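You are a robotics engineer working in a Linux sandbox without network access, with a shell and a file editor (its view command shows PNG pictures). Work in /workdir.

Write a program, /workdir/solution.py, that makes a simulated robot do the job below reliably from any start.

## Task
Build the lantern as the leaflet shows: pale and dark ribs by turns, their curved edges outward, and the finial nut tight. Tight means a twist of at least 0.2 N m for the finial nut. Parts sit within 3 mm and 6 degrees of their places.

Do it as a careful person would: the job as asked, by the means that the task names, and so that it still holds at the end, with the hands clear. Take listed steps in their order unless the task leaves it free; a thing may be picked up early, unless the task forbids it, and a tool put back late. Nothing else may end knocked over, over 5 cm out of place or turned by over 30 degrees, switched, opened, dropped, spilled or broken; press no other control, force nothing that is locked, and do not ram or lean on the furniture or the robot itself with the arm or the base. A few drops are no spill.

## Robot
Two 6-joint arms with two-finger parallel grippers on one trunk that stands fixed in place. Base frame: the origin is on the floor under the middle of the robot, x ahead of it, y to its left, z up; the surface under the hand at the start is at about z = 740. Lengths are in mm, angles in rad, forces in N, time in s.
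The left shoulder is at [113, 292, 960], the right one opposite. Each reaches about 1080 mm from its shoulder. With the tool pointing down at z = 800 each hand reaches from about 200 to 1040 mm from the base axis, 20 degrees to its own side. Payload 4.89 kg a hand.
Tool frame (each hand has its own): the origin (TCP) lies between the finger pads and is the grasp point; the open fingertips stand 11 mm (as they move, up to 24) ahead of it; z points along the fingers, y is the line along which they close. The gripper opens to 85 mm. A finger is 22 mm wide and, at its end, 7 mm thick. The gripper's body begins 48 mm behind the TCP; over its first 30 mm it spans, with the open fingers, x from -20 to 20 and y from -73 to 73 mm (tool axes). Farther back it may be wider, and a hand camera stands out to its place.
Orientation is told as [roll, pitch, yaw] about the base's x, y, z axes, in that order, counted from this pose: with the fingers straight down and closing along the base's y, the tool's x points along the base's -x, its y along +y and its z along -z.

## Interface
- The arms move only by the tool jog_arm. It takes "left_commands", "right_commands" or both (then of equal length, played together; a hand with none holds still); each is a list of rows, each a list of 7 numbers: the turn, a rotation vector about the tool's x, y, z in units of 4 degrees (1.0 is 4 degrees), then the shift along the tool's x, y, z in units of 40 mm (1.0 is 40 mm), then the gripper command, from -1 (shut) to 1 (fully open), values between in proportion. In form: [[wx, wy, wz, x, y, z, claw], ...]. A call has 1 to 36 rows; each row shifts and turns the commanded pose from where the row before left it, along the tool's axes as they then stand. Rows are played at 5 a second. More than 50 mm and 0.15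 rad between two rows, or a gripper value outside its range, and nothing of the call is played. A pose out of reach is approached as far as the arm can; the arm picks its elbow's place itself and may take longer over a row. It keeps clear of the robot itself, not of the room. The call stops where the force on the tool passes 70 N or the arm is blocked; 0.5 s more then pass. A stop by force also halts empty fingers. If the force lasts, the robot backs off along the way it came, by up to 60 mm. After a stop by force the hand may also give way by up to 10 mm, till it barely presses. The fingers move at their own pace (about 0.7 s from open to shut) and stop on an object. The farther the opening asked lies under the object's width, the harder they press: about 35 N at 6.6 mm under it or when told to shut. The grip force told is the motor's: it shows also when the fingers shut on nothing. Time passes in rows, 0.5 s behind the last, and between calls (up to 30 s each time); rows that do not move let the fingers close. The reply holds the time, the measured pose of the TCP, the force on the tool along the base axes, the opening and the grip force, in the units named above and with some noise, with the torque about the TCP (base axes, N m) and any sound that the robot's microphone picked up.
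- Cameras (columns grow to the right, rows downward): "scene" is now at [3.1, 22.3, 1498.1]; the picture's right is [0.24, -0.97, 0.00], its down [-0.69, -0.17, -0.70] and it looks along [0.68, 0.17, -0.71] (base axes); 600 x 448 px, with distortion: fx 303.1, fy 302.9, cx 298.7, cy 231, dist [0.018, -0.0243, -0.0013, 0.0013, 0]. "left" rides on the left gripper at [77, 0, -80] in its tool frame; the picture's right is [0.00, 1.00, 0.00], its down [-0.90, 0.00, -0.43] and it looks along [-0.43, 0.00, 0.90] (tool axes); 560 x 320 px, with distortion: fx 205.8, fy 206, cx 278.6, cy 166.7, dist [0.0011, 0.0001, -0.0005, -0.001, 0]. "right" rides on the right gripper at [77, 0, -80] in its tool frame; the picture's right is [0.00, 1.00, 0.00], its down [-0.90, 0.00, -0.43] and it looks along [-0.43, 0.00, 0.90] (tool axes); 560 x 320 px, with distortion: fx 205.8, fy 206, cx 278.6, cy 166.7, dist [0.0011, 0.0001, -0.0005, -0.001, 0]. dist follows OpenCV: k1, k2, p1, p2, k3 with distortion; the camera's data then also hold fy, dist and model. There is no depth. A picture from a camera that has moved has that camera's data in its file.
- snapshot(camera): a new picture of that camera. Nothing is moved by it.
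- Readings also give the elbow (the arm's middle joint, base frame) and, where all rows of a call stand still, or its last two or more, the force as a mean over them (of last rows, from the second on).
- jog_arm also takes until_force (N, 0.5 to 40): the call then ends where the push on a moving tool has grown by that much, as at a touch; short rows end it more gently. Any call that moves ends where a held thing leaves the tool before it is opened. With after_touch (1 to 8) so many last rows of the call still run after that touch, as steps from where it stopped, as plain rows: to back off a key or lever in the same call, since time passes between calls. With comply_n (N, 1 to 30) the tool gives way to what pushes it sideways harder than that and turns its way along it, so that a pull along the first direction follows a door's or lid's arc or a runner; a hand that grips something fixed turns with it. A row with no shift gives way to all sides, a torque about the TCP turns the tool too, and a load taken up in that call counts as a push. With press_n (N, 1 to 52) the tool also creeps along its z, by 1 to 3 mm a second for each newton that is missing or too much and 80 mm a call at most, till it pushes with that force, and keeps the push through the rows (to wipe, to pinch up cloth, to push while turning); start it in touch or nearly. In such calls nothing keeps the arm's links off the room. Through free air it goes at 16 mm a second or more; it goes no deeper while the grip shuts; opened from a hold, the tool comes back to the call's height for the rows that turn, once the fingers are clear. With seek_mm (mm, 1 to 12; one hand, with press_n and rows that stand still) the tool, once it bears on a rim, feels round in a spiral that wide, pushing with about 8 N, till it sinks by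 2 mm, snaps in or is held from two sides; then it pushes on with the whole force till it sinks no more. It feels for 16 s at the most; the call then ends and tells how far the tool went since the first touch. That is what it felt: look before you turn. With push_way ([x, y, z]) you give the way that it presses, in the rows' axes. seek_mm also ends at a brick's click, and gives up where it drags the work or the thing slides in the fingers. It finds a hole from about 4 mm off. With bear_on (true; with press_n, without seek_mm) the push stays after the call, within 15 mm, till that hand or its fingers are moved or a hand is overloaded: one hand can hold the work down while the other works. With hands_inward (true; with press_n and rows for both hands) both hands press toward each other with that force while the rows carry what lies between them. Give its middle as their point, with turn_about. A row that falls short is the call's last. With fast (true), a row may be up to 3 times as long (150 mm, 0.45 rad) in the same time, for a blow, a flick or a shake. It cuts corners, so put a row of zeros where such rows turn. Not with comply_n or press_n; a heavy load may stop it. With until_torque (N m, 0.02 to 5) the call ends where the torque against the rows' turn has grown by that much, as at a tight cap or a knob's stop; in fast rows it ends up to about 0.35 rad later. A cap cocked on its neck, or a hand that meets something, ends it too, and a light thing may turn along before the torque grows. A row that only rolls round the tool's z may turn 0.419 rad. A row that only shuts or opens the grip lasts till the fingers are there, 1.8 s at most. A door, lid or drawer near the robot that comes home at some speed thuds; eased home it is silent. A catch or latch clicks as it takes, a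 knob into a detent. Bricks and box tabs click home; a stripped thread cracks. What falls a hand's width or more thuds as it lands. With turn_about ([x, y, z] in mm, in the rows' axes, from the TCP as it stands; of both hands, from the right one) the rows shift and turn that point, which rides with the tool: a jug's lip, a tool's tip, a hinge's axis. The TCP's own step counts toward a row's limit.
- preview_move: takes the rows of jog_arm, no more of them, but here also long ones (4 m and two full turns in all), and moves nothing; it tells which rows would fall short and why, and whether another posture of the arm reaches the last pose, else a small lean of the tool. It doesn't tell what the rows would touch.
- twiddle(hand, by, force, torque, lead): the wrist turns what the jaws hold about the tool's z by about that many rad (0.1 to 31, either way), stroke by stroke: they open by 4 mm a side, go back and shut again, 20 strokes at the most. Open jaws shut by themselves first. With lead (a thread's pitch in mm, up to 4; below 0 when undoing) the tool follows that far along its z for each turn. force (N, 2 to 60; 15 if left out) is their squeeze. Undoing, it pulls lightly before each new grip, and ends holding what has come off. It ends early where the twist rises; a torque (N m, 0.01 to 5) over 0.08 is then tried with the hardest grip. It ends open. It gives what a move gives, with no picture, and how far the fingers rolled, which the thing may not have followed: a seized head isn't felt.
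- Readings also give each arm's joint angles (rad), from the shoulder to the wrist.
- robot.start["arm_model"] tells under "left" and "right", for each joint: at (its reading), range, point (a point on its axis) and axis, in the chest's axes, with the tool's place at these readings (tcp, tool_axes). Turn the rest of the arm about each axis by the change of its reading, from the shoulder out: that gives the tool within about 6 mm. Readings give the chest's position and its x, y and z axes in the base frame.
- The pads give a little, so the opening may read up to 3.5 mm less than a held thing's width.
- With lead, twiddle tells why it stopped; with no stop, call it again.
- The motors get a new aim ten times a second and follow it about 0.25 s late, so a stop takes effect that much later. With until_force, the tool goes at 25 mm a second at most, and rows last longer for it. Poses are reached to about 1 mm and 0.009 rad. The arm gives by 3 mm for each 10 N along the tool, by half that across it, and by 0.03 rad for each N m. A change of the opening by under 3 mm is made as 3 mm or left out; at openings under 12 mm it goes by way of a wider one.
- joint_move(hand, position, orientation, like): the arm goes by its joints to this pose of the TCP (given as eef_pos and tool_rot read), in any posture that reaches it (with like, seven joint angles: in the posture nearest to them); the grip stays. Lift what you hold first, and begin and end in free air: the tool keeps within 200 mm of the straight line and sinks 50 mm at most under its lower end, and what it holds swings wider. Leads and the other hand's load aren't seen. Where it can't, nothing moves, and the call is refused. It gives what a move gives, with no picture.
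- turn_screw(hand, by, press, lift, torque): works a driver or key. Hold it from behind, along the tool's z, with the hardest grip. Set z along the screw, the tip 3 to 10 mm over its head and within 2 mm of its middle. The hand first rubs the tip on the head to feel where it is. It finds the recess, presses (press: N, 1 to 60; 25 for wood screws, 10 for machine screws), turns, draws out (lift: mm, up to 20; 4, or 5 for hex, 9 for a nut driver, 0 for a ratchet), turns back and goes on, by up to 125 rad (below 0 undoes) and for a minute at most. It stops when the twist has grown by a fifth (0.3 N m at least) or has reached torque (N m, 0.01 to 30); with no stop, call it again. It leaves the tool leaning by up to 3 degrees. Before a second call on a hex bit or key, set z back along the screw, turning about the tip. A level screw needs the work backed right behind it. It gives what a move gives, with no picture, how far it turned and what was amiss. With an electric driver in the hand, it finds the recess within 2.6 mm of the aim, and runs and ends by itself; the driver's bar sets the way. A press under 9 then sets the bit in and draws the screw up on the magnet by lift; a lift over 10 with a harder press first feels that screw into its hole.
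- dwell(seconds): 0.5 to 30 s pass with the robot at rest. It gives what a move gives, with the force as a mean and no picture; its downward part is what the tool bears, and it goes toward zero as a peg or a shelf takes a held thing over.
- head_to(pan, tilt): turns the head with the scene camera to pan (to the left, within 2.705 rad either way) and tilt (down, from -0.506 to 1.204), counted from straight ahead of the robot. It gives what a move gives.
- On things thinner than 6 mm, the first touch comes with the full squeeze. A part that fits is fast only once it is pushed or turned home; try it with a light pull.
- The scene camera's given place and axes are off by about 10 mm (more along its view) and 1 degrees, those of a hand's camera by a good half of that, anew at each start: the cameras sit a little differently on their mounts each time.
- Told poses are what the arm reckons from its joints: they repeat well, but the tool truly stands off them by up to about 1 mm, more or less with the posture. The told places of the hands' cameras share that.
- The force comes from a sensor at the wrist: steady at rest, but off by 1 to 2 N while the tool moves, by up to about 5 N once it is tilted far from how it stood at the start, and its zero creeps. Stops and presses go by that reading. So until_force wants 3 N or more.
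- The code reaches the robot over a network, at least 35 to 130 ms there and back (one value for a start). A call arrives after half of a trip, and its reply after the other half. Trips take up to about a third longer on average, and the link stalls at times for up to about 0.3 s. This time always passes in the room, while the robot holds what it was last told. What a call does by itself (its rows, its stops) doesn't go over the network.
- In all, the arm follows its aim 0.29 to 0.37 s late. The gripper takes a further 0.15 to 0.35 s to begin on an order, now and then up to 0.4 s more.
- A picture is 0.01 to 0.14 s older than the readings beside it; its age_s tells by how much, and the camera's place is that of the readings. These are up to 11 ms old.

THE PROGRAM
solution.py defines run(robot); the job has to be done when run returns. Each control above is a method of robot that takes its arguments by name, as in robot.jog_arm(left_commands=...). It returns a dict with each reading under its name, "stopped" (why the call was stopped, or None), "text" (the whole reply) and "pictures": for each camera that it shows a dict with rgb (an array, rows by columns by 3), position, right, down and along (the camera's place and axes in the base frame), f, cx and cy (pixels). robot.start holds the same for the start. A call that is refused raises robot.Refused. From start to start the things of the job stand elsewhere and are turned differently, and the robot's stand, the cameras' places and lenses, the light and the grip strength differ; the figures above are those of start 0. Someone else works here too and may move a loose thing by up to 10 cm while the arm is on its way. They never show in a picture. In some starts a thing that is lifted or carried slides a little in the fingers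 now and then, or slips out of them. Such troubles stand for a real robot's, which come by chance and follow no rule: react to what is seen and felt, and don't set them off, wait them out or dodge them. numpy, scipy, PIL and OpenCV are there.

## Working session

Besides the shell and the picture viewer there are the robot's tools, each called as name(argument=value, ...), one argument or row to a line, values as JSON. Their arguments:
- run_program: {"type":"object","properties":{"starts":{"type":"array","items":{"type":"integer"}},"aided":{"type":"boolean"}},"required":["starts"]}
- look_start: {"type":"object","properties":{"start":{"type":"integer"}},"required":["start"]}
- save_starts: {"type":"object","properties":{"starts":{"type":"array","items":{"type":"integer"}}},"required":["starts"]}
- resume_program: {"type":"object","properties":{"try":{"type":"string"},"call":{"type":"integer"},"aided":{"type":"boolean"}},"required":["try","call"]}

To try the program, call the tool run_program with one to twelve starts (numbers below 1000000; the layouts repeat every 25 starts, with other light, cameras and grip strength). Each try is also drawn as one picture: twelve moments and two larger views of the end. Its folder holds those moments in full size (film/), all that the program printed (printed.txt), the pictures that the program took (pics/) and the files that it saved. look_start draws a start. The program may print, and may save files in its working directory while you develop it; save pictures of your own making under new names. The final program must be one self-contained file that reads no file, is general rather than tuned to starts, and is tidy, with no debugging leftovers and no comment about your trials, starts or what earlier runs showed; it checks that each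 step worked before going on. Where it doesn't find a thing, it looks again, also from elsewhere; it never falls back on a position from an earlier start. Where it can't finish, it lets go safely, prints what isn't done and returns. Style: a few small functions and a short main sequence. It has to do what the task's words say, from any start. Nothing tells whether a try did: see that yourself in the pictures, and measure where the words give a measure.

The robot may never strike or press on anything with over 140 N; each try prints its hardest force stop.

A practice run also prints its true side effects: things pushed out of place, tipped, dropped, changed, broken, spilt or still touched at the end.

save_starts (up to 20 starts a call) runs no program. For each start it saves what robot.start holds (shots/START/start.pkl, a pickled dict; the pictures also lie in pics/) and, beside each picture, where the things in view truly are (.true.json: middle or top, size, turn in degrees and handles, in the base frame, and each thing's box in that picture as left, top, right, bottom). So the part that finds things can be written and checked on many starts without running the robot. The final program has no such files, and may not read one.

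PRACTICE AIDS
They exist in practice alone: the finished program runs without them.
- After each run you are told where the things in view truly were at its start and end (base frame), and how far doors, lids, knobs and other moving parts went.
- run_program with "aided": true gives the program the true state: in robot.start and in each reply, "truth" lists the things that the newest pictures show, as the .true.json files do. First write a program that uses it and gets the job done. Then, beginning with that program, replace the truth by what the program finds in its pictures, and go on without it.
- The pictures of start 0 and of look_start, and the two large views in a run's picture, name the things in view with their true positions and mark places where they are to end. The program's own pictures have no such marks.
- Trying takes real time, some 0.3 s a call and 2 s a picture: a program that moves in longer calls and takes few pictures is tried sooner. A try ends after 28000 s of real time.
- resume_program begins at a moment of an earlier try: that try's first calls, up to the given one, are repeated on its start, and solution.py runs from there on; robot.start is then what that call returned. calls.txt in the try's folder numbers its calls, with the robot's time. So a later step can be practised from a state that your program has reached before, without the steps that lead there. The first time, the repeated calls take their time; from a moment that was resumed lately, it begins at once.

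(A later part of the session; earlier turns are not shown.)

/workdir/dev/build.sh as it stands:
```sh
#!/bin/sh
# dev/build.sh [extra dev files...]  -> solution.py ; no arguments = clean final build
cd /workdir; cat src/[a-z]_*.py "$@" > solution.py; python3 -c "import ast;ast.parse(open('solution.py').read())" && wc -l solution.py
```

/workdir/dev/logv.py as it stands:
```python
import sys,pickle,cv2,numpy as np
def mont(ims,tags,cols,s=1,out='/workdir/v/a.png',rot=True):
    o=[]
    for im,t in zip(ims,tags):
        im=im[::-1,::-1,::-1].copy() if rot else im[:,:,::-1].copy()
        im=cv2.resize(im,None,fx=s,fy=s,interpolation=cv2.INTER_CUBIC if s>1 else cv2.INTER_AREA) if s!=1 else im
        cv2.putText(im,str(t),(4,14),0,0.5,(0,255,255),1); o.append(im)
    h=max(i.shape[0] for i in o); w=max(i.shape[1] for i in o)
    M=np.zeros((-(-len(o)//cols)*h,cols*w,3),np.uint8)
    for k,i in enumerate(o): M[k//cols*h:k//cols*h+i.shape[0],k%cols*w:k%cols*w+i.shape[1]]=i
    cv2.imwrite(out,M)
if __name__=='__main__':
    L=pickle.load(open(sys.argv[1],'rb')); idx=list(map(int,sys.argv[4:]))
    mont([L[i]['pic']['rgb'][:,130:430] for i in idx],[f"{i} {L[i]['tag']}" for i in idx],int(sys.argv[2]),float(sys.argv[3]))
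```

```bash
cd /workdir && cat src/e_find.py src/f_job.py; cat dev/see.py dev/show.sh dev/ed.py
```

```text
# ---------------------------------------------------------------- finding the kit and its parts

TABLE_HEIGHT = 740
LOOKOUTS = ((600, 280), (700, 480), (720, 60), (450, 280))
SURVEY = ((-150, -30, 180), (-200, 40, 90), (0, 130, 90), (200, 40, 90), (150, -30, 0))  # Board x, y and way of looking.
ALL_TIPS = (0, 30, 60, 90, 120, 150, 180)
LIKELY = 0.35


def find_foot(hand):
    """Finds the lantern's foot and calibrates the hand's camera on it."""
    spots = block(np.arange(350, 1101, 20), np.arange(-300, 801, 20), [TABLE_HEIGHT + 16])[:, :3]
    for x, y in LOOKOUTS:
        hand.mount[:] = np.eye(4)
        hand.go(hand_pose([x, y, TABLE_HEIGHT + 360], 0))
        views = [hand.look()]
        poses, scores = search("foot", views, spots, [0], 600)
        if scores[0] < LIKELY:
            continue
        for yaw, slant in ((-135, 15), (-45, 40), (-45, 15), (45, 15), (135, 15)):
            T = viewpoint(poses[0][:3, 3], yaw * DEG, slant * DEG, 310)
            if reachable(T):
                hand.go(T)
                views.append(hand.look())
        poses, _ = search("foot", views, spots[norm(spots - poses[0][:3, 3]) < 50], [0], 50)
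        foot = calibrate(views, levelled("foot", poses[0]))
        if likeness("foot", views, foot)[0] > 0.65:
            return foot, views
    raise Trouble("the lantern's foot is not to be seen")


def find_kit(hand):
    """Finds the foot, the board by the ribs in its racks, and the loose parts."""
    foot, views = find_foot(hand)
    boards = [foot @ pose(-Z * FOOT_HEIGHT, Z * k * np.pi / 4) for k in range(8)]
    bench = Bench(max((board for board in boards if board[:2, 1] @ foot[:2, 3] > 0),
                      key=lambda board: likeness("dark rib", views, rack_places(board), 2).sum()))
    views += survey_views(hand, bench, 1)
    bench.parts = [Part("dark rib", T, sure=True) for T in rack_places(bench.board)]
    for part in sorted(bench.parts, key=lambda part: darkness(bench, part, views))[:4]:
        part.kind = "pale rib"
    bench.parts += [Part(kind, up(foot, -500)) for kind in ("crown", "puck", "roof", "ring", "nut", "shade")]
    take_stock(bench, views[1:], 1)
    bench.carve(views)
    return bench


def darkness(bench, rib, views):
    bench.hide_others(rib, views)
    points = apply(rib.pose, inner_points(rib.kind))
    return tinted("dark rib", views, points) - tinted("pale rib", views, points)


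def survey_views(hand, bench, spread):
    views = []
    for u, n, way in SURVEY:
        target, yaw = apply(bench.board, [u * spread, n * spread, 0]), turn_of(bench.board)[2] + way * DEG
        options = (viewpoint(target, yaw, slant * DEG, 400) for slant in range(15, 50, 5))
        T = next(filter(reachable, options), None)
        if T is not None:
            travel(hand, bench, T)
            views.append(hand.look())
    return views


def take_stock(bench, views, spread):
    """Checks that the views show each loose part where it should be, and searches them for the others."""
    for part in bench.parts:
        if not part.mounted and (shift_of(bench, part, views) > 4 or likeness(part.kind, views, part.pose)[0] < LIKELY):
            seek_out(bench, part, views, bench.spots(spread))


def shift_of(bench, part, views):
    """How far sideways the views show the part from its known pose; endless if they don't show it there."""
    bench.hide_others(part, views)
    T = fit(part.kind, views, part.pose, (2, 1, 1), (1, 1, 0.1, 1e-4, 1e-4, 1e-4), axes=part.pose[:3, :3].T)
    return norm((T[0] - part.pose)[:2, 3]) if edge_share(MODELS[part.kind], views, T)[0] > 0.9 * LIKELY else np.inf


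def recognise(bench, part, views):
    """Fits the part near its known pose or a place there, whichever way round it is. Gives its likeness."""
    bench.hide_others(part, views)
    places = bench.open_slots(part) if "rib" in part.kind else bench.seats(part)
    starts = [part.pose] + [T for T in places if norm((T - part.pose)[:2, 3]) < 15][:1]
    best = lambda starts: max((refine(part.kind, views, T) for T in starts), key=lambda fit: fit[1] + 0.03 * fit[0][2, 2])
    T, score = best(doubles(part.kind, best(starts)[0]))
    if score > LIKELY:
        part.pose = T
    return score


def seek_out(bench, part, views, spots):
    """Searches the views for the part, first as it mostly rests, then lying any way. Gives its likeness."""
    others, found = bench.things(part)[1:], [(0, part.pose)]
    for view in views:
        view.ignore(others + bench.surfaces()[2:] * (part.kind == "crown"))
    usual, tries, hints = (0, 90) if part.kind == "shade" else (0,), 400, [part.pose]
    if "rib" in part.kind:
        usual, tries = (0, 90), 1000
        hints += bench.open_slots(part) + [T for view in views for T in flat_ribs(view, spots)]
    for tips, tries in ((usual, tries), (ALL_TIPS, 2000)):
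        found += [(score, T) for T, score in zip(*search(part.kind, views, spots, tips, tries, hints))
                  if -10 < bench.support(part, T) < 6]
        score, T = max(found, key=lambda entry: entry[0])
        if score > LIKELY + 0.1:
            break
    part.pose, part.sure = T, False
    return score


def close_views(hand, bench, part, taken):
    views = []
    for _ in range(2):
        travel(hand, bench, close_viewpoint(bench, part, hand.aim, taken + views))
        views.append(hand.look())
    return views


def find(hand, bench, part):
    """Looks at the part from close by. If it has gone, looks round there, and then all over the table."""
    seen = []
    for attempt in range(7):
        views, last = close_views(hand, bench, part, seen[-2:]), part.middle
        seen += views
        if recognise(bench, part, views) > LIKELY:
            if norm(part.middle - last) < 40:
                part.sure = True
                return follow_foot(bench, views)
        elif attempt % 2:
            take_stock(bench, seen[-4:] + survey_views(hand, bench, 0.9 + attempt / 10), 1.5)
        else:
            spots = bench.spots(1.5)
            seek_out(bench, part, seen[-6:], spots[norm((spots - last)[:, :2]) < 200])
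    raise Trouble("it is not to be seen")


def follow_foot(bench, views):
    """The foot has play in its clips: corrects its pose from views that show it from close by."""
    views = [view for view in views if norm((view.eye - bench.foot)[:3, 3]) < 380]
    for view in views:
        view.ignore(bench.things()[1:])
    if views:
        foot = fit("foot", views, bench.foot, (2, 1, 1), (0.1, 0.1, 1e-3, 1e-5, 1e-5, 0.01))[0]
        bench.foot = foot if likeness("foot", views, foot)[0] > 0.55 else bench.foot


def look_in_hand(hand):
    """Corrects the grip from a picture: the part can shift and turn only along the pads."""
    part = hand.part
    views, starts = [hand.look()], [up(part.pose, -slide) for slide in (0, 5, 10, 15)]
    slack = (5, 1e-3, 5, 1e-5, 1e-5 if part.kind == "nut" else 0.01, 0.05 if part.kind == "crown" else 1e-5)
    poses = fit(part.kind, views, starts, (3, 2, 2, 1, 1), slack, axes=hand.grip.pose[:3, :3])
    scores = likeness(part.kind, views, poses)
    if scores.max() > LIKELY:
        part.pose = poses[np.argmax(scores)]
        hand.grip = hand.grip._replace(pose=inv(part.pose) @ hand.tool)


# ---------------------------------------------------------------- handling the parts

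PARKED = hand_pose([400, 400, TABLE_HEIGHT + 360], 0)


def take(left, right, bench, part, grip, opening):
    """Makes sure that the part is still where it was seen, grips it and lifts it clear."""
    left.opening = min(left.opening, opening)
    travel(left, bench, back(part.pose @ grip.pose, APPROACH))
    left.open(opening)
    if shift_of(bench, part, [left.look()]) > 4:
        raise Trouble("it isn't where it was seen")
    rise, on_rod = rise_for(bench, part.kind, part.pose), bench.depth(part.kind, part.pose) > 0
    if not left.feel(part.pose @ grip.pose, 8, 8):
        raise Trouble("the fingers met something on their way to it")
    left.shut_on(part, grip)
    if right.part:
        park(right, bench)
    if part.kind == "nut" and on_rod:
        unscrew(left)
    if not left.feel(up(left.aim, rise), 20, 15):
        left.let_go()
        raise Trouble("it is caught")


def lower(hand, bench, target):
    """Lowers the held part to the target, feeling round and turning it a little where it catches."""
    part = hand.part
    depth, height = bench.depth(part.kind, target), lambda: part.middle[2] - apply(target, middle_of(part.kind))[2]
    for turn in (0, 1.5, -1.5, 3, -3):
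        T = pose(target[:3, 3] + Z * (min(height(), depth) + 3), Z * turn * DEG) @ pose(-target[:3, 3]) @ target @ hand.grip.pose
        if hand.feel(T, 6):
            hand.settle(T, inv(hand.grip.pose)[:3, 3])
        for _ in range(3):
            hand.feel(up(hand.aim, -height() - 4), 6)
            if height() > 2 and "rib" not in part.kind:
                look_in_hand(hand)
            if height() < 2 or not depth:
                return
            before = height()
            hand.seek()
            if height() < 2 or "rib" in part.kind and min(before, height() + 5) < RIB_TAB - 4:
                return
            if height() > before - 2:
                break
        if "rib" in part.kind:
            return
    raise Trouble("it doesn't go down to its place")


def put(hand, bench, target):
    part = hand.part
    depth = bench.depth(part.kind, target)
    travel(hand, bench, up(target, depth + HOVER) @ hand.grip.pose)
    if "rib" not in part.kind:
        look_in_hand(hand)
    if part.kind == "nut" and depth:
        lower(hand, bench, up(target, THREAD_DEPTH))
        tighten(hand, target)
    else:
        lower(hand, bench, target)
    hand.let_go()


def tighten(hand, seat):
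    nut, hand.part, hand.opening = hand.part, None, release_gap(hand.grip)
    for _ in range(5):
        hand.call("twiddle", hand=hand.side, by=31, force=15, torque=NUT_TWIST, lead=THREAD_PITCH)
        if "rose to the torque" in hand.stop:
            nut.pose, nut.tight = seat, True
            return
    raise Trouble("it doesn't draw tight")


def unscrew(hand):
    nut, hand.part, nut.tight = hand.part, None, False
    for _ in range(4):
        hand.call("twiddle", hand=hand.side, by=-31, force=30, lead=-THREAD_PITCH)
        if hand.stop:
            break
    nut.pose = hand.tool @ inv(hand.grip.pose)
    hand.shut_on(nut, hand.grip)


def hand_over(left, right, bench, hold, R):
    """Passes the part to the right hand, which rolls it upright."""
    part, right.opening = left.part, release_gap(hold)
    bench.right_hand = hand_solids(back(R, 2 * APPROACH), right.opening)
    right.go(back(R, 2 * APPROACH))
    travel(left, bench, R @ inv(hold.pose) @ left.grip.pose)
    R = part.pose @ hold.pose
    right.go(back(R, APPROACH))
    if not right.feel(R, 8, 8):
        raise Trouble("the right hand met something on its way to it")
    right.shut_on(part, hold)
    left.let_go()
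    left.go(lifted(left.aim, R[2, 3] + 150))
    right.go(max(vise_poses(bench), key=lambda V: (V @ inv(hold.pose))[2, 2]))
    bench.right_hand = hand_solids(right.tool, right.gap)


def park(right, bench):
    right.let_go()
    right.go(back(right.aim, APPROACH), right.mirrored(PARKED))
    bench.right_hand = []


def set_down(hand, bench):
    """Lays what the hand holds on a free spot of the board."""
    shoulder = apply(hand.mirror, SHOULDER)
    spot = min(bench.free_spots(hand.part)[:10], key=lambda spot: norm(spot - shoulder))
    hand.feel(up(hand.aim, max(0, spot[2] + 280 - hand.aim[2, 3])), 20, 15)
    hand.go(hand.mirrored(lifted(hand_pose(apply(hand.mirror, spot), 0), spot[2] + 280)))
    hand.feel(up(hand.aim, -280), 5)
    hand.let_go()


def drag(hand, bench, part, T, shift):
    """Draws the part along under the tips of the shut fingers."""
    hand.open(0)
    travel(hand, bench, up(T, LIFT))
    part.sure = False
    if not hand.feel(up(T, -8), 4):
        hand.wipe(pose(shift) @ hand.aim)
        part.pose = pose(0.8 * shift) @ part.pose
    hand.feel(up(hand.aim, LIFT), 15, 15)


def advance(left, right, bench, part, grips):
    """Takes the part to its seat, or else a step nearer to a grip that suits its seat."""
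    if plan := plan_seating(bench, part, part.pose, grips) or plan_regrip(bench, part, grips):
        take(left, right, bench, part, *plan[:2])
        put(left, bench, plan[2])
    elif right.part:
        raise Trouble("the left hand can't take it from the right one")
    elif plan := plan_handover(bench, part, grips):
        take(left, right, bench, part, *plan[:2])
        hand_over(left, right, bench, *plan[2:])
    elif plan := plan_drag(bench, part):
        drag(left, bench, part, *plan)
    else:
        raise Trouble("there is no way to grip it")


def recover(left, right, bench, part):
    """After a mishap, leaves the left hand empty and clear, and the right one parked unless it holds the part."""
    part.sure = False
    if bench.right_hand and not right.part:
        park(right, bench)
    if left.part and not right.part:
        set_down(left, bench)
    else:
        left.let_go()
    while bench.support(part, part.pose) > 3:
        part.pose = up(part.pose, -3)


def mount(left, right, bench, part):
    """Works on the part until pictures show it in its seat."""
    mishap = None
    for _ in range(12):
        try:
            if mishap:
                mishap = recover(left, right, bench, part)
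            if not part.sure:
                find(left, bench, part)
            if bench.seated(part):
                part.mounted = True
                return
            advance(left, right, bench, part, grips_of(part.kind))
        except Trouble as trouble:
            mishap = trouble
            print(f"The {part.kind}: {trouble}.")
    raise Trouble(f"the {part.kind} doesn't get to its place")


def run(robot):
    left, right = Hand(robot, "left"), Hand(robot, "right")
    to_do, bench = list(STEPS), None
    try:
        right.go(right.mirrored(PARKED))
        bench = find_kit(left)
        for kind in STEPS:
            loose = [part for part in bench.parts if part.kind == kind and not part.mounted]
            part = max(loose, key=lambda part: norm(part.middle - SHOULDER))
            mount(left, right, bench, part)
            to_do.pop(0)
        print("The lantern is built and its nut is tight.")
    except Trouble as trouble:
        print(f"Stopped: {trouble}. Not mounted: {', '.join(to_do)}.")
    try:
        for hand in (left, right):
            if hand.part:
                set_down(hand, bench)
        left.go(lifted(left.aim, TABLE_HEIGHT + 360))
    except Trouble as trouble:
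        print(f"While clearing the hands: {trouble}.")
import pickle,sys,glob,time
sys.path.insert(0,'/workdir/dev')
import os
for f in sorted(glob.glob('/workdir/src/[a-z]_*.py')): exec(compile(open(f).read(),f,'exec'))
from logv import mont
np.set_printoptions(suppress=True,precision=2,linewidth=170)
SETS=sorted(glob.glob('/workdir/runs/01[12]_start*'),key=lambda s:s[-3:])
def load(d):
    L=pickle.load(open(d+'/log.pkl','rb')); mount=np.eye(4)
    for e in L: e['v']=View(e['pic'],e['T'],e['gap'],mount)
    return L
def true(L,name,last=False):
    for e in (L[::-1] if last else L):
        for t in e['truth'] or []:
            if name in t['name']: return t
def draw(e,items,s=4,half=None,mask=False):
    v=e['v']; im=cv2.resize(e['pic']['rgb'],None,fx=s,fy=s,interpolation=cv2.INTER_CUBIC); c=None
    if mask: im[cv2.resize(v.free,None,fx=s,fy=s,interpolation=0)==0,0]=120
    for kind,P in items:
        k,p,n,off,w,sh,due=match(v,MODELS[kind],P[None],1,2)
        uv=(v.project(apply(P,p))+.5)*s-.5
        for q,a,d in zip(uv,sh,due): cv2.circle(im,tuple(np.rint(q*8).astype(int)),8 if s>2 else 4,(0,255,0) if a>.5 else (255,0,0) if d>.4 else (0,0,255),-1,cv2.LINE_AA,3)
        if c is None: c=(v.project(apply(P,middle_of(kind)))*s).astype(int)
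    if half:
        im=cv2.getRectSubPix(im,(2*half,2*half),tuple(map(float,c)))
    return im
def calibrated(d):
    L=load(d); t=true(L,'foot'); F=pose([*t['centre'][:2],776],Z*t['yaw']*DEG)
    F=calibrate([e['v'] for e in L if e['tag']=='calib'],F)
    for e in L: e['v'].ignore()
    return L,F

def from_truth(kind,t,views):
    c=np.array(t['centre']); starts=[pose(c,heading(a)*t['tilt']*DEG)@pose(-middle_of(kind),Z*(t['yaw']+y)*DEG) for a in np.arange(12)*np.pi/6 for y in ((0,15,30) if kind=='crown' else (0,))]
    P=fit(kind,views,starts); sc=likeness(kind,views,P); return P[np.argmax(sc)],sc.max()
def tilt(P): return np.arccos(np.clip(P[2,2],-1,1))/DEG

class Run:
    """Views of a run with dev/wrap.py: r[n] is the view of call n."""
    def __init__(s,name):
        d=glob.glob('/workdir/runs/*'+name)[-1] if not os.path.isdir(name) else name
        L=pickle.load(open(d+'/log.pkl','rb')); s.start,s.calls=L[:2]; s.extra=L[2] if len(L)>2 else {}
        s.mount=s.extra.get('mount')
        if s.mount is None:
            import re
            m=re.search(r'mount \[(.*?)\] \[(.*?)\]',open(d+'/out.txt').read()); s.mount=pose(np.array(m[1].split(),float),np.array(m[2].split(),float)*DEG)
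        s.snaps=[i+1 for i,c in enumerate(s.calls) if c[0]=='snapshot']; s.cache={}
    def entry(s,n):
        if n not in s.cache:
            side=s.calls[n-1][1]['camera']
            pic=dict(s.calls[n-1][2]['pictures'][side]); pic['rgb']=cv2.imdecode(pic['rgb'],1)
            r=next(q for _,_,q in s.calls[:n][::-1] if isinstance(q,dict) and 't' in q)
            T=pose(r[side+'_eef_pos'],Rotation.from_euler('xyz',r[side+'_tool_rot']).as_rotvec())@pose(turn=Y*np.pi)
            s.cache[n]=dict(pic=pic,T=T,gap=r[side+'_finger_gap'],truth=s.calls[n-1][2].get('truth'),v=View(pic,T,r[side+'_finger_gap'],s.mount))
        return s.cache[n]
    def __getitem__(s,n): return s.entry(n)['v']
def P6(p,tilt=0,x=0): return pose(p,Z*x*DEG)
show () 
{ 
    awk -v a="#$2 " -v b="#$3 " 'index($0,a){f=1} f{print} index($0,b){exit}' runs/$1/out.txt | grep -v -e snap -e clear_path -e follow_foot | sed -e 's/jog_ //; s/stopped in row/STOP/; s/(left hand): the force.*//; s/until_force/uf/; s/  */ /g' | cut -c1-140
}
def sub(p,a,b):
    p='/workdir/'+p; s=open(p).read(); assert s.count(a)==1,(p,a,s.count(a)); open(p,'w').write(s.replace(a,b))
def func(p,name,new):
    """replaces a top-level function or a method"""
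    import re
    p='/workdir/'+p; s=open(p).read(); m=re.search(r'^( *)def %s\(.*\n(?:(?:\1 +.*)?\n)*'%name,s,re.M); assert m,name
    old=m.group(0).rstrip('\n'); new=new.strip('\n')
    open(p,'w').write(s[:m.start()]+(new+s[m.start()+len(old):] if new else s[m.end():]))
```

```bash
cd /workdir && dev/build.sh dev/wrap.py dev/drop.py && python3 -c "import solution" && ls runs | tail -30
```

```text
1569 solution.py
012_start120
012_start121
012_start123
013_start200
013_start201
013_start203
013_start204
013_start209
013_start210
013_start215
013_start216
013_start217
013_start224
014_start300
014_start302
014_start308
015_start300
015_start308
016_start302
016_start305
016_start312
016_start313
017_start320
017_start321
017_start322
017_start323
017_start324
017_start326
017_start328
017_start329
```

run_program(
  starts=[330,331,332,334,335,336],
  aided=true,
)

```text
start 330: the program ran to its end; ended at 794 s after 302 calls; force stops 0; side effects: none; picture: runs/018_start330/film.png
truly, at the start (base frame, mm): battery puck middle [851.0, 414.0, 758.0], turned -25.0 degrees; lamp ring middle [576.0, 309.0, 752.0], turned 19.0 degrees; tube shade middle [853.0, 247.0, 799.0], turned -159.0 degrees; pale rib middle [915.0, 540.0, 813.0], turned 45.0 degrees; dark rib middle [584.0, 139.0, 813.0], turned -135.0 degrees; pale rib middle [620.0, 104.0, 813.0], turned -135.0 degrees; dark rib middle [950.0, 505.0, 813.0], turned 45.0 degrees; pale rib middle [1021.0, 434.0, 813.0], turned 45.0 degrees; dark rib middle [549.0, 174.0, 813.0], turned -135.0 degrees; pale rib middle [655.0, 68.0, 813.0], turned -135.0 degrees; dark rib middle [985.0, 469.0, 813.0], turned 45.0 degrees; slotted crown middle [744.0, 168.0, 760.0], turned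 -135.0 degrees; lantern roof middle [1068.0, 366.0, 758.0], turned -34.0 degrees; finial nut middle [651.0, 250.0, 762.0], turned 35.0 degrees; address label middle [561.0, -73.0, 815.0], turned -135.0 degrees; label feeder middle [595.0, -107.0, 777.0], turned -135.0 degrees
truly, at the end (base frame, mm): tube shade middle [764.0, 326.0, 825.0], turned -153.0 degrees; pale rib middle [764.0, 379.0, 823.0], turned 90.0 degrees; dark rib middle [584.0, 139.0, 813.0], turned -135.0 degrees; pale rib middle [730.0, 198.0, 759.0], turned -71.0 degrees; dark rib middle [950.0, 505.0, 813.0], turned 45.0 degrees; pale rib middle [818.0, 326.0, 823.0], turned 1.0 degrees; dark rib middle [549.0, 174.0, 813.0], turned -135.0 degrees; pale rib middle [711.0, 326.0, 823.0], turned -180.0 degrees; dark rib middle [985.0, 469.0, 813.0], turned 45.0 degrees; slotted crown middle [744.0, 168.0, 760.0], turned -135.0 degrees; lantern roof middle [1068.0, 366.0, 758.0], turned -34.0 degrees; finial nut middle [651.0, 250.0, 762.0], turned 35.0 degrees; address label middle [561.0, -73.0, 815.0], turned -135.0 degrees
The shade: it isn't where it was seen.
The pale rib: it slipped out of the fingers.
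The pale rib: it is not to be seen.
The pale rib: there is no place to look at it from.
The pale rib: there is no place to look at it from.
The pale rib: there is no place to look at it from.
The pale rib: there is no place to look at it from.
The pale rib: there is no place to look at it from.
The pale rib: there is no place to look at it from.
The pale rib: there is no place to look at it from.
The pale rib: there is no place to look at it from.
The pale rib: there is no place to look at it from.
Stopped: the pale rib doesn't get to its place. Not mounted: pale rib, dark rib, dark rib, dark rib, dark rib, crown, roof, nut.
t 793.5 calls 301

start 331: the program ran to its end; ended at 880 s after 362 calls; force stops 0; side effects: none; picture: runs/018_start331/film.png
truly, at the start (base frame, mm): battery puck middle [743.0, 476.0, 755.0], turned 113.0 degrees; lamp ring middle [491.0, 24.0, 752.0], turned -144.0 degrees; tube shade middle [1055.0, 269.0, 769.0], turned -134.0 degrees; pale rib middle [879.0, 505.0, 813.0], turned 45.0 degrees; dark rib middle [549.0, 104.0, 813.0], turned -135.0 degrees; pale rib middle [584.0, 68.0, 813.0], turned -135.0 degrees; dark rib middle [915.0, 469.0, 813.0], turned 45.0 degrees; pale rib middle [985.0, 398.0, 813.0], turned 45.0 degrees; dark rib middle [514.0, 139.0, 813.0], turned -135.0 degrees; pale rib middle [620.0, 33.0, 813.0], turned -135.0 degrees; dark rib middle [950.0, 434.0, 813.0], turned 45.0 degrees; slotted crown middle [738.0, 74.0, 760.0], turned 126.0 degrees; lantern roof middle [919.0, 351.0, 761.0], turned -120.0 degrees; finial nut middle [502.0, 206.0, 762.0], turned -90.0 degrees; address label middle [525.0, -108.0, 815.0], turned -135.0 degrees; label feeder middle [559.0, -142.0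, 777.0], turned -135.0 degrees
truly, at the end (base frame, mm): tube shade middle [729.0, 291.0, 825.0], turned -44.0 degrees; pale rib middle [728.0, 344.0, 823.0], turned 90.0 degrees; dark rib middle [549.0, 104.0, 813.0], turned -135.0 degrees; pale rib middle [745.0, 158.0, 753.0], turned -109.0 degrees; dark rib middle [915.0, 469.0, 813.0], turned 45.0 degrees; pale rib middle [782.0, 290.0, 823.0], turned 0.0 degrees; dark rib middle [514.0, 139.0, 813.0], turned -135.0 degrees; pale rib middle [675.0, 290.0, 823.0], turned 180.0 degrees; dark rib middle [950.0, 434.0, 813.0], turned 45.0 degrees; slotted crown middle [738.0, 74.0, 760.0], turned 126.0 degrees; lantern roof middle [919.0, 351.0, 761.0], turned -120.0 degrees; finial nut middle [502.0, 207.0, 762.0], turned -90.0 degrees; lantern foot middle [728.0, 290.0, 840.0], turned -135.0 degrees; lantern kit board middle [753.0, 265.0, 753.0], turned -135.0 degrees; address label middle [525.0, -108.0, 815.0], turned -135.0 degrees; lantern leaflet middle [925.0, -13.0, 873.0], turned -137.0 degrees
The pale rib: it slipped out of the fingers.
The pale rib: it slipped out of the fingers.
Stopped: the pale rib doesn't get to its place. Not mounted: pale rib, dark rib, dark rib, dark rib, dark rib, crown, roof, nut.
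t 879.9 calls 360

start 332: the program ran to its end; ended at 670 s after 264 calls; force stops 0; side effects: none; picture: runs/018_start332/film.png
truly, at the start (base frame, mm): battery puck middle [869.0, 333.0, 758.0], turned -17.0 degrees; lamp ring middle [536.0, 188.0, 753.0], turned -173.0 degrees; tube shade middle [930.0, 265.0, 799.0], turned -135.0 degrees; pale rib middle [915.0, 469.0, 813.0], turned 45.0 degrees; dark rib middle [584.0, 68.0, 813.0], turned -135.0 degrees; pale rib middle [620.0, 33.0, 813.0], turned -135.0 degrees; dark rib middle [950.0, 434.0, 813.0], turned 45.0 degrees; pale rib middle [1021.0, 363.0, 813.0], turned 45.0 degrees; dark rib middle [549.0, 104.0, 813.0], turned -135.0 degrees; pale rib middle [655.0, -2.0, 813.0], turned -135.0 degrees; dark rib middle [985.0, 398.0, 813.0], turned 45.0 degrees; slotted crown middle [884.0, 109.0, 758.0], turned 31.0 degrees; lantern roof middle [1055.0, 274.0, 757.0], turned -103.0 degrees; finial nut middle [657.0, 165.0, 762.0], turned 105.0 degrees; address label middle [561.0, -144.0, 815.0], turned -135.0 degrees; label feeder middle [595.0, -177.0, 777.0], turned -135.0 degrees
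truly, at the end (base frame, mm): tube shade middle [764.0, 254.0, 825.0], turned -111.0 degrees; pale rib middle [941.0, 396.0, 762.0], turned 47.0 degrees; dark rib middle [584.0, 68.0, 813.0], turned -135.0 degrees; pale rib middle [620.0, 33.0, 813.0], turned -135.0 degrees; dark rib middle [950.0, 434.0, 813.0], turned 45.0 degrees; pale rib middle [817.0, 255.0, 823.0], turned 0.0 degrees; dark rib middle [549.0, 104.0, 813.0], turned -135.0 degrees; pale rib middle [655.0, -2.0, 813.0], turned -135.0 degrees; dark rib middle [985.0, 398.0, 813.0], turned 45.0 degrees; slotted crown middle [884.0, 109.0, 758.0], turned 31.0 degrees; lantern roof middle [1055.0, 274.0, 757.0], turned -102.0 degrees; finial nut middle [657.0, 165.0, 762.0], turned 105.0 degrees; lantern foot middle [764.0, 255.0, 840.0], turned -135.0 degrees; lantern kit board middle [788.0, 230.0, 753.0], turned -135.0 degrees; address label middle [561.0, -144.0, 815.0], turned -135.0 degrees; label feeder middle [595.0, -177.0, 777.0], turned -135.0 degrees
The pale rib: it slipped out of the fingers.
Stopped: the pale rib doesn't get to its place. Not mounted: pale rib, pale rib, pale rib, dark rib, dark rib, dark rib, dark rib, crown, roof, nut.
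t 669.9 calls 263

start 334: the program ran to its end; ended at 1123 s after 429 calls; force stops 0; side effects: none; picture: runs/018_start334/film.png
truly, at the start (base frame, mm): battery puck middle [881.0, 407.0, 758.0], turned -27.0 degrees; lamp ring middle [660.0, 164.0, 756.0], turned 102.0 degrees; tube shade middle [1045.0, 366.0, 799.0], turned 50.0 degrees; pale rib middle [879.0, 505.0, 813.0], turned 45.0 degrees; dark rib middle [549.0, 104.0, 813.0], turned -135.0 degrees; pale rib middle [584.0, 68.0, 813.0], turned -135.0 degrees; dark rib middle [915.0, 469.0, 813.0], turned 45.0 degrees; pale rib middle [985.0, 398.0, 813.0], turned 45.0 degrees; dark rib middle [514.0, 139.0, 813.0], turned -135.0 degrees; pale rib middle [620.0, 33.0, 813.0], turned -135.0 degrees; dark rib middle [950.0, 434.0, 813.0], turned 45.0 degrees; slotted crown middle [779.0, 88.0, 760.0], turned -41.0 degrees; lantern roof middle [851.0, 247.0, 761.0], turned 113.0 degrees; finial nut middle [511.0, 216.0, 762.0], turned -99.0 degrees; address label middle [525.0, -108.0, 815.0], turned -135.0 degrees; label feeder middle [559.0, -142.0, 777.0], turned -135.0 degrees
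truly, at the end (base frame, mm): tube shade middle [727.0, 289.0, 825.0], turned 71.0 degrees; pale rib middle [728.0, 236.0, 823.0], turned -90.0 degrees; dark rib middle [690.0, 251.0, 823.0], turned -135.0 degrees; pale rib middle [728.0, 343.0, 823.0], turned 90.0 degrees; dark rib middle [766.0, 251.0, 823.0], turned -45.0 degrees; pale rib middle [674.0, 289.0, 823.0], turned -179.0 degrees; dark rib middle [690.0, 327.0, 823.0], turned 135.0 degrees; slotted crown middle [728.0, 289.0, 886.0], turned 0.0 degrees; lantern roof middle [727.0, 289.0, 907.0], turned 21.0 degrees; finial nut middle [728.0, 289.0, 930.0], turned -113.0 degrees; lantern foot middle [728.0, 289.0, 840.0], turned -135.0 degrees; lantern kit board middle [753.0, 265.0, 753.0], turned -135.0 degrees; address label middle [525.0, -108.0, 815.0], turned -135.0 degrees; label feeder middle [559.0, -142.0, 777.0], turned -135.0 degrees
The pale rib: it slipped out of the fingers.
The dark rib: it slipped out of the fingers.
The dark rib: it slipped out of the fingers.
The lantern is built and its nut is tight.
t 1122.6 calls 426

start 335: the program ran to its end; ended at 2573 s after 769 calls; force stops 0; side effects: lan rib2 on the floor; picture: runs/018_start335/film.png
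truly, at the start (base frame, mm): battery puck middle [715.0, 449.0, 754.0], turned 168.0 degrees; lamp ring middle [639.0, 185.0, 756.0], turned 145.0 degrees; tube shade middle [884.0, 320.0, 799.0], turned 90.0 degrees; pale rib middle [879.0, 505.0, 813.0], turned 45.0 degrees; dark rib middle [549.0, 104.0, 813.0], turned -135.0 degrees; pale rib middle [584.0, 68.0, 813.0], turned -135.0 degrees; dark rib middle [915.0, 469.0, 813.0], turned 45.0 degrees; pale rib middle [985.0, 398.0, 813.0], turned 45.0 degrees; dark rib middle [514.0, 139.0, 813.0], turned -135.0 degrees; pale rib middle [620.0, 33.0, 813.0], turned -135.0 degrees; dark rib middle [950.0, 434.0, 813.0], turned 45.0 degrees; slotted crown middle [767.0, 89.0, 760.0], turned -157.0 degrees; lantern roof middle [1019.0, 274.0, 751.0], turned -37.0 degrees; finial nut middle [555.0, 262.0, 762.0], turned -81.0 degrees; address label middle [525.0, -108.0, 815.0], turned -135.0 degrees; label feeder middle [559.0, -142.0, 777.0], turned -135.0 degrees
truly, at the end (base frame, mm): tube shade middle [727.0, 290.0, 825.0], turned 104.0 degrees; pale rib middle [782.0, 290.0, 823.0], turned 0.0 degrees; dark rib middle [549.0, 104.0, 813.0], turned -135.0 degrees; pale rib middle [745.0, 416.0, 3.0], turned -131.0 degrees; dark rib middle [915.0, 469.0, 813.0], turned 45.0 degrees; pale rib middle [675.0, 290.0, 823.0], turned -179.0 degrees; dark rib middle [514.0, 139.0, 813.0], turned -135.0 degrees; pale rib middle [728.0, 236.0, 823.0], turned -90.0 degrees; dark rib middle [950.0, 434.0, 813.0], turned 45.0 degrees; slotted crown middle [767.0, 89.0, 760.0], turned -157.0 degrees; lantern roof middle [1019.0, 273.0, 751.0], turned -37.0 degrees; finial nut middle [555.0, 262.0, 762.0], turned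 -81.0 degrees; lantern foot middle [728.0, 290.0, 840.0], turned -135.0 degrees; lantern kit board middle [753.0, 265.0, 753.0], turned -135.0 degrees; address label middle [525.0, -108.0, 815.0], turned -135.0 degrees; lantern leaflet middle [1046.0, 49.0, 873.0], turned -137.0 degrees
The pale rib: it slipped out of the fingers.
The pale rib: it slipped out of the fingers.
The pale rib: it is not to be seen.
The pale rib: there is no way to grip it.
The pale rib: there is no way to grip it.
The pale rib: it is not to be seen.
The pale rib: it is not to be seen.
The pale rib: it is not to be seen.
The pale rib: it is not to be seen.
The pale rib: it is not to be seen.
The pale rib: it is not to be seen.
The pale rib: it is not to be seen.
The pale rib: it is not to be seen.
Stopped: the pale rib doesn't get to its place. Not mounted: pale rib, dark rib, dark rib, dark rib, dark rib, crown, roof, nut.
t 2573.3 calls 767

start 336: the program ran to its end; ended at 834 s after 344 calls; force stops 0; side effects: none; picture: runs/018_start336/film.png
truly, at the start (base frame, mm): battery puck middle [806.0, 529.0, 758.0], turned -115.0 degrees; lamp ring middle [486.0, 130.0, 756.0], turned 85.0 degrees; tube shade middle [919.0, 337.0, 799.0], turned -43.0 degrees; pale rib middle [879.0, 575.0, 813.0], turned 45.0 degrees; dark rib middle [549.0, 174.0, 813.0], turned -135.0 degrees; pale rib middle [584.0, 139.0, 813.0], turned -135.0 degrees; dark rib middle [915.0, 540.0, 813.0], turned 45.0 degrees; pale rib middle [985.0, 469.0, 813.0], turned 45.0 degrees; dark rib middle [514.0, 210.0, 813.0], turned -135.0 degrees; pale rib middle [620.0, 104.0, 813.0], turned -135.0 degrees; dark rib middle [950.0, 505.0, 813.0], turned 45.0 degrees; slotted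 crown middle [709.0, 204.0, 760.0], turned -135.0 degrees; lantern roof middle [876.0, 186.0, 751.0], turned -80.0 degrees; finial nut middle [479.0, 279.0, 754.0], turned 72.0 degrees; address label middle [525.0, -37.0, 815.0], turned -135.0 degrees; label feeder middle [559.0, -71.0, 777.0], turned -135.0 degrees
truly, at the end (base frame, mm): tube shade middle [727.0, 359.0, 825.0], turned -50.0 degrees; pale rib middle [781.0, 361.0, 823.0], turned 2.0 degrees; dark rib middle [549.0, 174.0, 813.0], turned -135.0 degrees; pale rib middle [677.0, 426.0, 753.0], turned 131.0 degrees; dark rib middle [915.0, 540.0, 813.0], turned 45.0 degrees; pale rib middle [728.0, 306.0, 823.0], turned -89.0 degrees; dark rib middle [514.0, 210.0, 813.0], turned -135.0 degrees; pale rib middle [674.0, 359.0, 823.0], turned -179.0 degrees; dark rib middle [950.0, 505.0, 813.0], turned 45.0 degrees; slotted crown middle [708.0, 204.0, 760.0], turned -135.0 degrees; lantern roof middle [876.0, 186.0, 751.0], turned -80.0 degrees; finial nut middle [479.0, 279.0, 754.0], turned 72.0 degrees; lantern foot middle [727.0, 360.0, 840.0], turned -134.0 degrees; lantern kit board middle [753.0, 336.0, 753.0], turned -135.0 degrees
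The pale rib: it slipped out of the fingers.
The pale rib: it slipped out of the fingers.
Stopped: the pale rib doesn't get to its place. Not mounted: pale rib, dark rib, dark rib, dark rib, dark rib, crown, roof, nut.
t 833.9 calls 342
```

```bash
cd /workdir; for s in 330 331 332 336; do echo "=== $s"; grep -n -e INJECT -e PRINT -e '^drag' -e '^hand_over' -e plan_drag runs/018_start$s/out.txt | cut -c1-150 | head -30; done
```

```text
=== 330
152:PRINT The shade: it isn't where it was seen.
308:  INJECT drop at row 3 of 12
310:PRINT The pale rib: it slipped out of the fingers.
415:  plan_drag (0.2s) [720.1 194.8 792.5] tilt 180.0 x 180 shift [64.7 26.8  0. ]
416:drag pale rib
553:PRINT The pale rib: it is not to be seen.
566:PRINT The pale rib: there is no place to look at it from.
571:PRINT The pale rib: there is no place to look at it from.
576:PRINT The pale rib: there is no place to look at it from.
581:PRINT The pale rib: there is no place to look at it from.
586:PRINT The pale rib: there is no place to look at it from.
591:PRINT The pale rib: there is no place to look at it from.
596:PRINT The pale rib: there is no place to look at it from.
601:PRINT The pale rib: there is no place to look at it from.
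606:PRINT The pale rib: there is no place to look at it from.
607:PRINT Stopped: the pale rib doesn't get to its place. Not mounted: pale rib, dark rib, dark rib, dark rib, dark rib, crown, roof, nut.
=== 331
248:  INJECT drop at row 4 of 15
250:PRINT The pale rib: it slipped out of the fingers.
283:hand_over
353:  INJECT drop at row 6 of 12
355:PRINT The pale rib: it slipped out of the fingers.
380:  plan_drag (0.2s) [719.3 179.7 780.8] tilt 180.0 x 180 shift [-64.7  26.8   0. ]
381:drag pale rib
410:  plan_drag (0.2s) [719.5 180.  781.7] tilt 180.0 x 180 shift [-64.7  26.8   0. ]
411:drag pale rib
440:  plan_drag (0.2s) [719.2 179.8 781.6] tilt 180.0 x 180 shift [-64.7  26.8   0. ]
441:drag pale rib
470:  plan_drag (0.2s) [719.1 179.6 781.5] tilt 180.0 x 180 shift [-64.7  26.8   0. ]
471:drag pale rib
500:  plan_drag (0.2s) [718.9 179.6 781.8] tilt 180.0 x 180 shift [-64.7  26.8   0. ]
501:drag pale rib
530:  plan_drag (0.2s) [718.8 179.6 781.6] tilt 180.0 x 180 shift [-64.7  26.8   0. ]
531:drag pale rib
560:  plan_drag (0.2s) [718.4 179.  781.1] tilt 180.0 x 180 shift [-64.7  26.8   0. ]
561:drag pale rib
590:  plan_drag (0.2s) [718.1 178.8 781.4] tilt 180.0 x 180 shift [-64.7  26.8   0. ]
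591:drag pale rib
620:  plan_drag (0.2s) [718.  178.8 781.3] tilt 180.0 x 180 shift [-64.7  26.8   0. ]
621:drag pale rib
650:  plan_drag (0.2s) [717.9 178.6 781. ] tilt 180.0 x 180 shift [-64.7  26.8   0. ]
651:drag pale rib
680:  plan_drag (0.2s) [717.8 178.8 781.4] tilt 180.0 x 180 shift [-64.7  26.8   0. ]
681:drag pale rib
688:PRINT Stopped: the pale rib doesn't get to its place. Not mounted: pale rib, dark rib, dark rib, dark rib, dark rib, crown, roof, nut.
=== 332
218:  INJECT drop at row 2 of 14
220:PRINT The pale rib: it slipped out of the fingers.
244:  plan_drag (0.2s) [912.  414.1 791.7] tilt 180.0 x 180 shift [-49.5 -49.5   0. ]
245:drag pale rib
272:  plan_drag (0.2s) [911.7 413.3 791.7] tilt 180.0 x 180 shift [-49.5 -49.5   0. ]
273:drag pale rib
300:  plan_drag (0.2s) [911.8 413.4 791.8] tilt 180.0 x 180 shift [-49.5 -49.5   0. ]
301:drag pale rib
328:  plan_drag (0.2s) [911.6 413.4 792.1] tilt 180.0 x 180 shift [-49.5 -49.5   0. ]
329:drag pale rib
356:  plan_drag (0.2s) [911.7 413.3 791.8] tilt 180.0 x 180 shift [-49.5 -49.5   0. ]
357:drag pale rib
388:  plan_drag (0.2s) [911.6 413.3 791.6] tilt 180.0 x 180 shift [-49.5 -49.5   0. ]
389:drag pale rib
416:  plan_drag (0.3s) [911.6 413.5 791.9] tilt 180.0 x 180 shift [-49.5 -49.5   0. ]
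417:drag pale rib
444:  plan_drag (0.2s) [911.6 413.5 792.2] tilt 180.0 x 180 shift [-49.5 -49.5   0. ]
445:drag pale rib
472:  plan_drag (0.2s) [911.6 413.3 791.7] tilt 180.0 x 180 shift [-49.5 -49.5   0. ]
473:drag pale rib
500:  plan_drag (0.3s) [911.7 413.3 791.9] tilt 180.0 x 180 shift [-49.5 -49.5   0. ]
501:drag pale rib
528:  plan_drag (0.2s) [911.7 413.4 791.4] tilt 180.0 x 180 shift [-49.5 -49.5   0. ]
529:drag pale rib
536:PRINT Stopped: the pale rib doesn't get to its place. Not mounted: pale rib, pale rib, pale rib, dark rib, dark rib, dark rib, dark rib, crown, ro
=== 336
195:  INJECT drop at row 6 of 12
197:PRINT The pale rib: it slipped out of the fingers.
230:hand_over
359:  INJECT drop at row 19 of 30
361:PRINT The pale rib: it slipped out of the fingers.
385:  plan_drag (0.2s) [654.9 405.6 781.4] tilt 160.0 x -150 shift [-49.5 -49.5   0. ]
386:drag pale rib
413:  plan_drag (0.2s) [655.1 404.6 780.8] tilt 160.0 x -150 shift [-49.5 -49.5   0. ]
414:drag pale rib
441:  plan_drag (0.3s) [655.1 405.2 781. ] tilt 160.0 x -150 shift [-49.5 -49.5   0. ]
442:drag pale rib
469:  plan_drag (0.2s) [654.9 404.5 780.9] tilt 160.0 x -150 shift [-49.5 -49.5   0. ]
470:drag pale rib
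497:  plan_drag (0.2s) [654.8 405.1 781.1] tilt 160.0 x -150 shift [-49.5 -49.5   0. ]
498:drag pale rib
525:  plan_drag (0.2s) [654.8 405.1 781. ] tilt 160.0 x -150 shift [-49.5 -49.5   0. ]
526:drag pale rib
553:  plan_drag (0.2s) [654.5 405.1 781.2] tilt 160.0 x -150 shift [-49.5 -49.5   0. ]
554:drag pale rib
581:  plan_drag (0.2s) [654.7 404.9 780.9] tilt 160.0 x -150 shift [-49.5 -49.5   0. ]
582:drag pale rib
609:  plan_drag (0.2s) [654.9 404.9 781. ] tilt 160.0 x -150 shift [-49.5 -49.5   0. ]
610:drag pale rib
637:  plan_drag (0.2s) [654.8 404.5 781. ] tilt 160.0 x -150 shift [-49.5 -49.5   0. ]
638:drag pale rib
665:  plan_drag (0.2s) [654.6 403.4 780.5] tilt 160.0 x -150 shift [-49.5 -49.5   0. ]
666:drag pale rib
673:PRINT Stopped: the pale rib doesn't get to its place. Not mounted: pale rib, dark rib, dark rib, dark rib, dark rib, crown, roof, nut.
```

```bash
cd /workdir && sed -n 356,412p runs/018_start331/out.txt | grep -v -e snap -e clear_path -e follow_foot | cut -c1-220; echo; sed -n 360,415p runs/018_start336/out.txt | grep -v -e snap -e clear_path -e follow_foot | cut -c1-220
```

```text
recover pale rib
    #192 t=434 jog_ l 1  [727.6 240.3 947.3] F [-0.2 -0.5 -0.1] gap 14.0 
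    #193 t=437 jog_ l 5 {'until_force': 15} [ 727.3  239.6 1007.8] F [-0.3  0.2  0.1] gap 14.0 
find pale rib
    #194 t=441 jog_ l 14  [624.3 180.9 970.3] F [0.6 1.7 0.9] gap 14.0 
    #196 t=444 jog_ l 10  [ 714.3  240.3 1006.6] F [0.3 0.2 0.2] gap 14.0 
  recognise (0.2s) pale rib 0.24 [727.6 240.6 778.6] tilt 0.0 x -90 ERR [ 52.6 -52.9  17.6] true tilt 0 yaw 180.0
  seek_out (1.4s) pale rib 0.65 [688.7 181.6 753.3] tilt 89.9 x -106 ERR [-0.7 -0.   0.4] true tilt 90 yaw -106.0
    #198 t=450 jog_ l 17  [747.6 152.  919.2] F [ 0.   0.5 -0.4] gap 14.0 
    #200 t=458 jog_ l 36  [758.2 170.4 919.3] F [-0.4 -0.1  0. ] gap 14.0 
    #201 t=459 jog_ l 3  [759.4 170.6 919.3] F [-0.5 -0.5  0. ] gap 14.0 
  recognise (0.2s) pale rib 0.70 [688.6 181.2 752.6] tilt 90.0 x -106 ERR [-0.8 -0.2 -0.4] true tilt 90 yaw -106.0
  plan_seating (0.1s) None
  plan_regrip (0.0s) None
  plan_handover (1.2s) None
  plan_drag (0.2s) [719.3 179.7 780.8] tilt 180.0 x 180 shift [-64.7  26.8   0. ]
drag pale rib
    #203 t=462 jog_ l 1  [759.4 170.6 919.2] F [-0.4 -0.2  0. ] gap 0.0 
    #204 t=468 jog_ l 24  [719.1 180.5 825.5] F [-0.3 -0.2  0.4] gap 0.0 
    #205 t=471 jog_ l 14 {'until_force': 4} [719.1 180.2 780.1] F [0.  0.2 0.7] gap 0.0 stopped in row 14 (left hand): the force on the tool changed by as much as was asked; the comma
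    #206 t=475 jog_ l 14 {'press_n': 4} [656.9 206.  774. ] F [ 4.4 -2.4  5.6] gap 0.0 
    #207 t=478 jog_ l 4 {'until_force': 15} [654.8 206.9 816.1] F [-0.1  0.  -0.2] gap 0.0 
find pale rib
    #208 t=479 jog_ l 4  [682.7 185.5 915.5] F [0.  0.8 0.3] gap 0.0 
    #209 t=480 jog_ l 3  [682.7 185.5 915.3] F [0.2 0.6 0.4] gap 0.0 
    #210 t=481 jog_ l 1 {'until_force': 15} [683.7 186.2 919. ] F [0.3 0.8 0.3] gap 0.0 
    #212 t=486 jog_ l 20  [702.6 175.  918.8] F [ 0.   0.2 -0.5] gap 0.0 
  recognise (0.2s) pale rib 0.17 [636.8 202.7 752.6] tilt 90.0 x -106 ERR [-51.5  21.3  -0.4] true tilt 90 yaw -106.0
  seek_out (1.6s) pale rib 0.64 [687.9 180.5 753.7] tilt 90.2 x -106 ERR [-0.5 -1.2  0.9] true tilt 90 yaw -106.0
    #214 t=496 jog_ l 34  [747.2 175.8 920. ] F [ 0.  -0.3  0.9] gap 0.0 
    #216 t=499 jog_ l 12  [800.5 194.3 919.3] F [-1.5 -0.4  0.6] gap 0.0 
  recognise (0.2s) pale rib 0.78 [688.8 181.8 753.5] tilt 90.0 x -106 ERR [ 0.2 -0.1  0.5] true tilt 90 yaw -106.0
  plan_seating (0.1s) None
  plan_regrip (0.0s) None
  plan_handover (1.2s) None
  plan_drag (0.2s) [719.5 180.  781.7] tilt 180.0 x 180 shift [-64.7  26.8   0. ]
drag pale rib
    #218 t=502 jog_ l 1  [800.6 194.3 919.2] F [-1.  -0.3  0.5] gap 0.0 

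    #196 t=453 jog_ l 1  [665.8 386.2 922.4] F [-0.2 -0.4  0.5] gap 0.0 
PRINT The pale rib: it slipped out of the fingers.
recover pale rib
    #197 t=454 jog_ l 1  [665.8 386.2 922.4] F [-0.2 -0.2  0.5] gap 14.0 
    #198 t=457 jog_ l 5 {'until_force': 15} [665.7 386.2 982.3] F [ 0.2 -0.6  0.1] gap 14.0 
find pale rib
    #199 t=461 jog_ l 14  [546.6 386.7 967.9] F [-0.1 -1.3  2.1] gap 14.0 
    #201 t=464 jog_ l 10  [ 654.7  380.1 1004.2] F [-0.4 -0.1  0.3] gap 14.0 
  recognise (0.1s) pale rib 0.16 [664.6 386.9 776.4] tilt 0.3 x 122 ERR [-11.9  29.9  15.4] true tilt 0 yaw -180.0
  seek_out (1.6s) pale rib 0.66 [631.2 383.6 753.2] tilt 90.1 x 131 ERR [-1.1  0.7  0.1] true tilt 90 yaw 131.0
    #203 t=471 jog_ l 21  [679.2 436.6 918.6] F [ 0.6 -0.3  0.6] gap 14.0 
    #205 t=474 jog_ l 10  [620.2 526.5 882.2] F [ 0.9 -0.2  2.5] gap 14.0 
  recognise (0.2s) pale rib 0.67 [631.8 384.1 752.6] tilt 90.0 x 131 ERR [-0.6  1.4 -0.4] true tilt 90 yaw 131.0
  plan_seating (0.2s) None
  plan_regrip (0.0s) None
  plan_handover (1.0s) None
  plan_drag (0.2s) [654.9 405.6 781.4] tilt 160.0 x -150 shift [-49.5 -49.5   0. ]
drag pale rib
    #207 t=477 jog_ l 1  [620.3 526.3 882.2] F [ 0.8 -0.4  2.3] gap 0.0 
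    #208 t=482 jog_ l 20  [656.1 405.1 826.2] F [0.4 0.  1.3] gap 0.0 
    #209 t=485 jog_ l 14 {'until_force': 4} [656.  405.1 779.5] F [ 1.  -0.2  1.5] gap 0.0 stopped in row 14 (left hand): the force on the tool changed by as much as was asked; the comma
    #210 t=489 jog_ l 15 {'press_n': 4} [606.7 356.  776.2] F [ 0.9 -0.4  1.2] gap 0.0 
    #211 t=492 jog_ l 4 {'until_force': 15} [606.1 356.  821.7] F [ 0.4 -0.6  0.8] gap 0.0 
find pale rib
    #212 t=494 jog_ l 6  [628.  379.2 918.9] F [-0.4 -0.5  0.2] gap 0.0 
    #214 t=499 jog_ l 21  [638.4 397.9 918.4] F [ 0.3 -0.5  0.5] gap 0.0 
  recognise (0.2s) pale rib 0.24 [592.2 344.5 752.6] tilt 90.0 x 131 ERR [-40.2 -38.2  -0.4] true tilt 90 yaw 131.0
  seek_out (1.7s) pale rib 0.62 [631.5 383.9 751.4] tilt 89.9 x 131 ERR [-0.9  1.1 -1.2] true tilt 90 yaw 131.0
    #216 t=504 jog_ l 10  [618.3 527.3 880.8] F [ 0.8 -0.3  2.5] gap 0.0 
    #218 t=507 jog_ l 12  [737.9 527.2 880.6] F [0.1 0.7 0.7] gap 0.0 
  recognise (0.2s) pale rib 0.69 [632.  383.1 752.1] tilt 90.0 x 131 ERR [-0.5  0.4 -0.9] true tilt 90 yaw 131.0
  plan_seating (0.2s) None
  plan_regrip (0.0s) None
  plan_handover (0.9s) None
  plan_drag (0.2s) [655.1 404.6 780.8] tilt 160.0 x -150 shift [-49.5 -49.5   0. ]
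drag pale rib
    #220 t=510 jog_ l 1  [737.8 527.2 880.6] F [0.3 0.7 0.7] gap 0.0 
```

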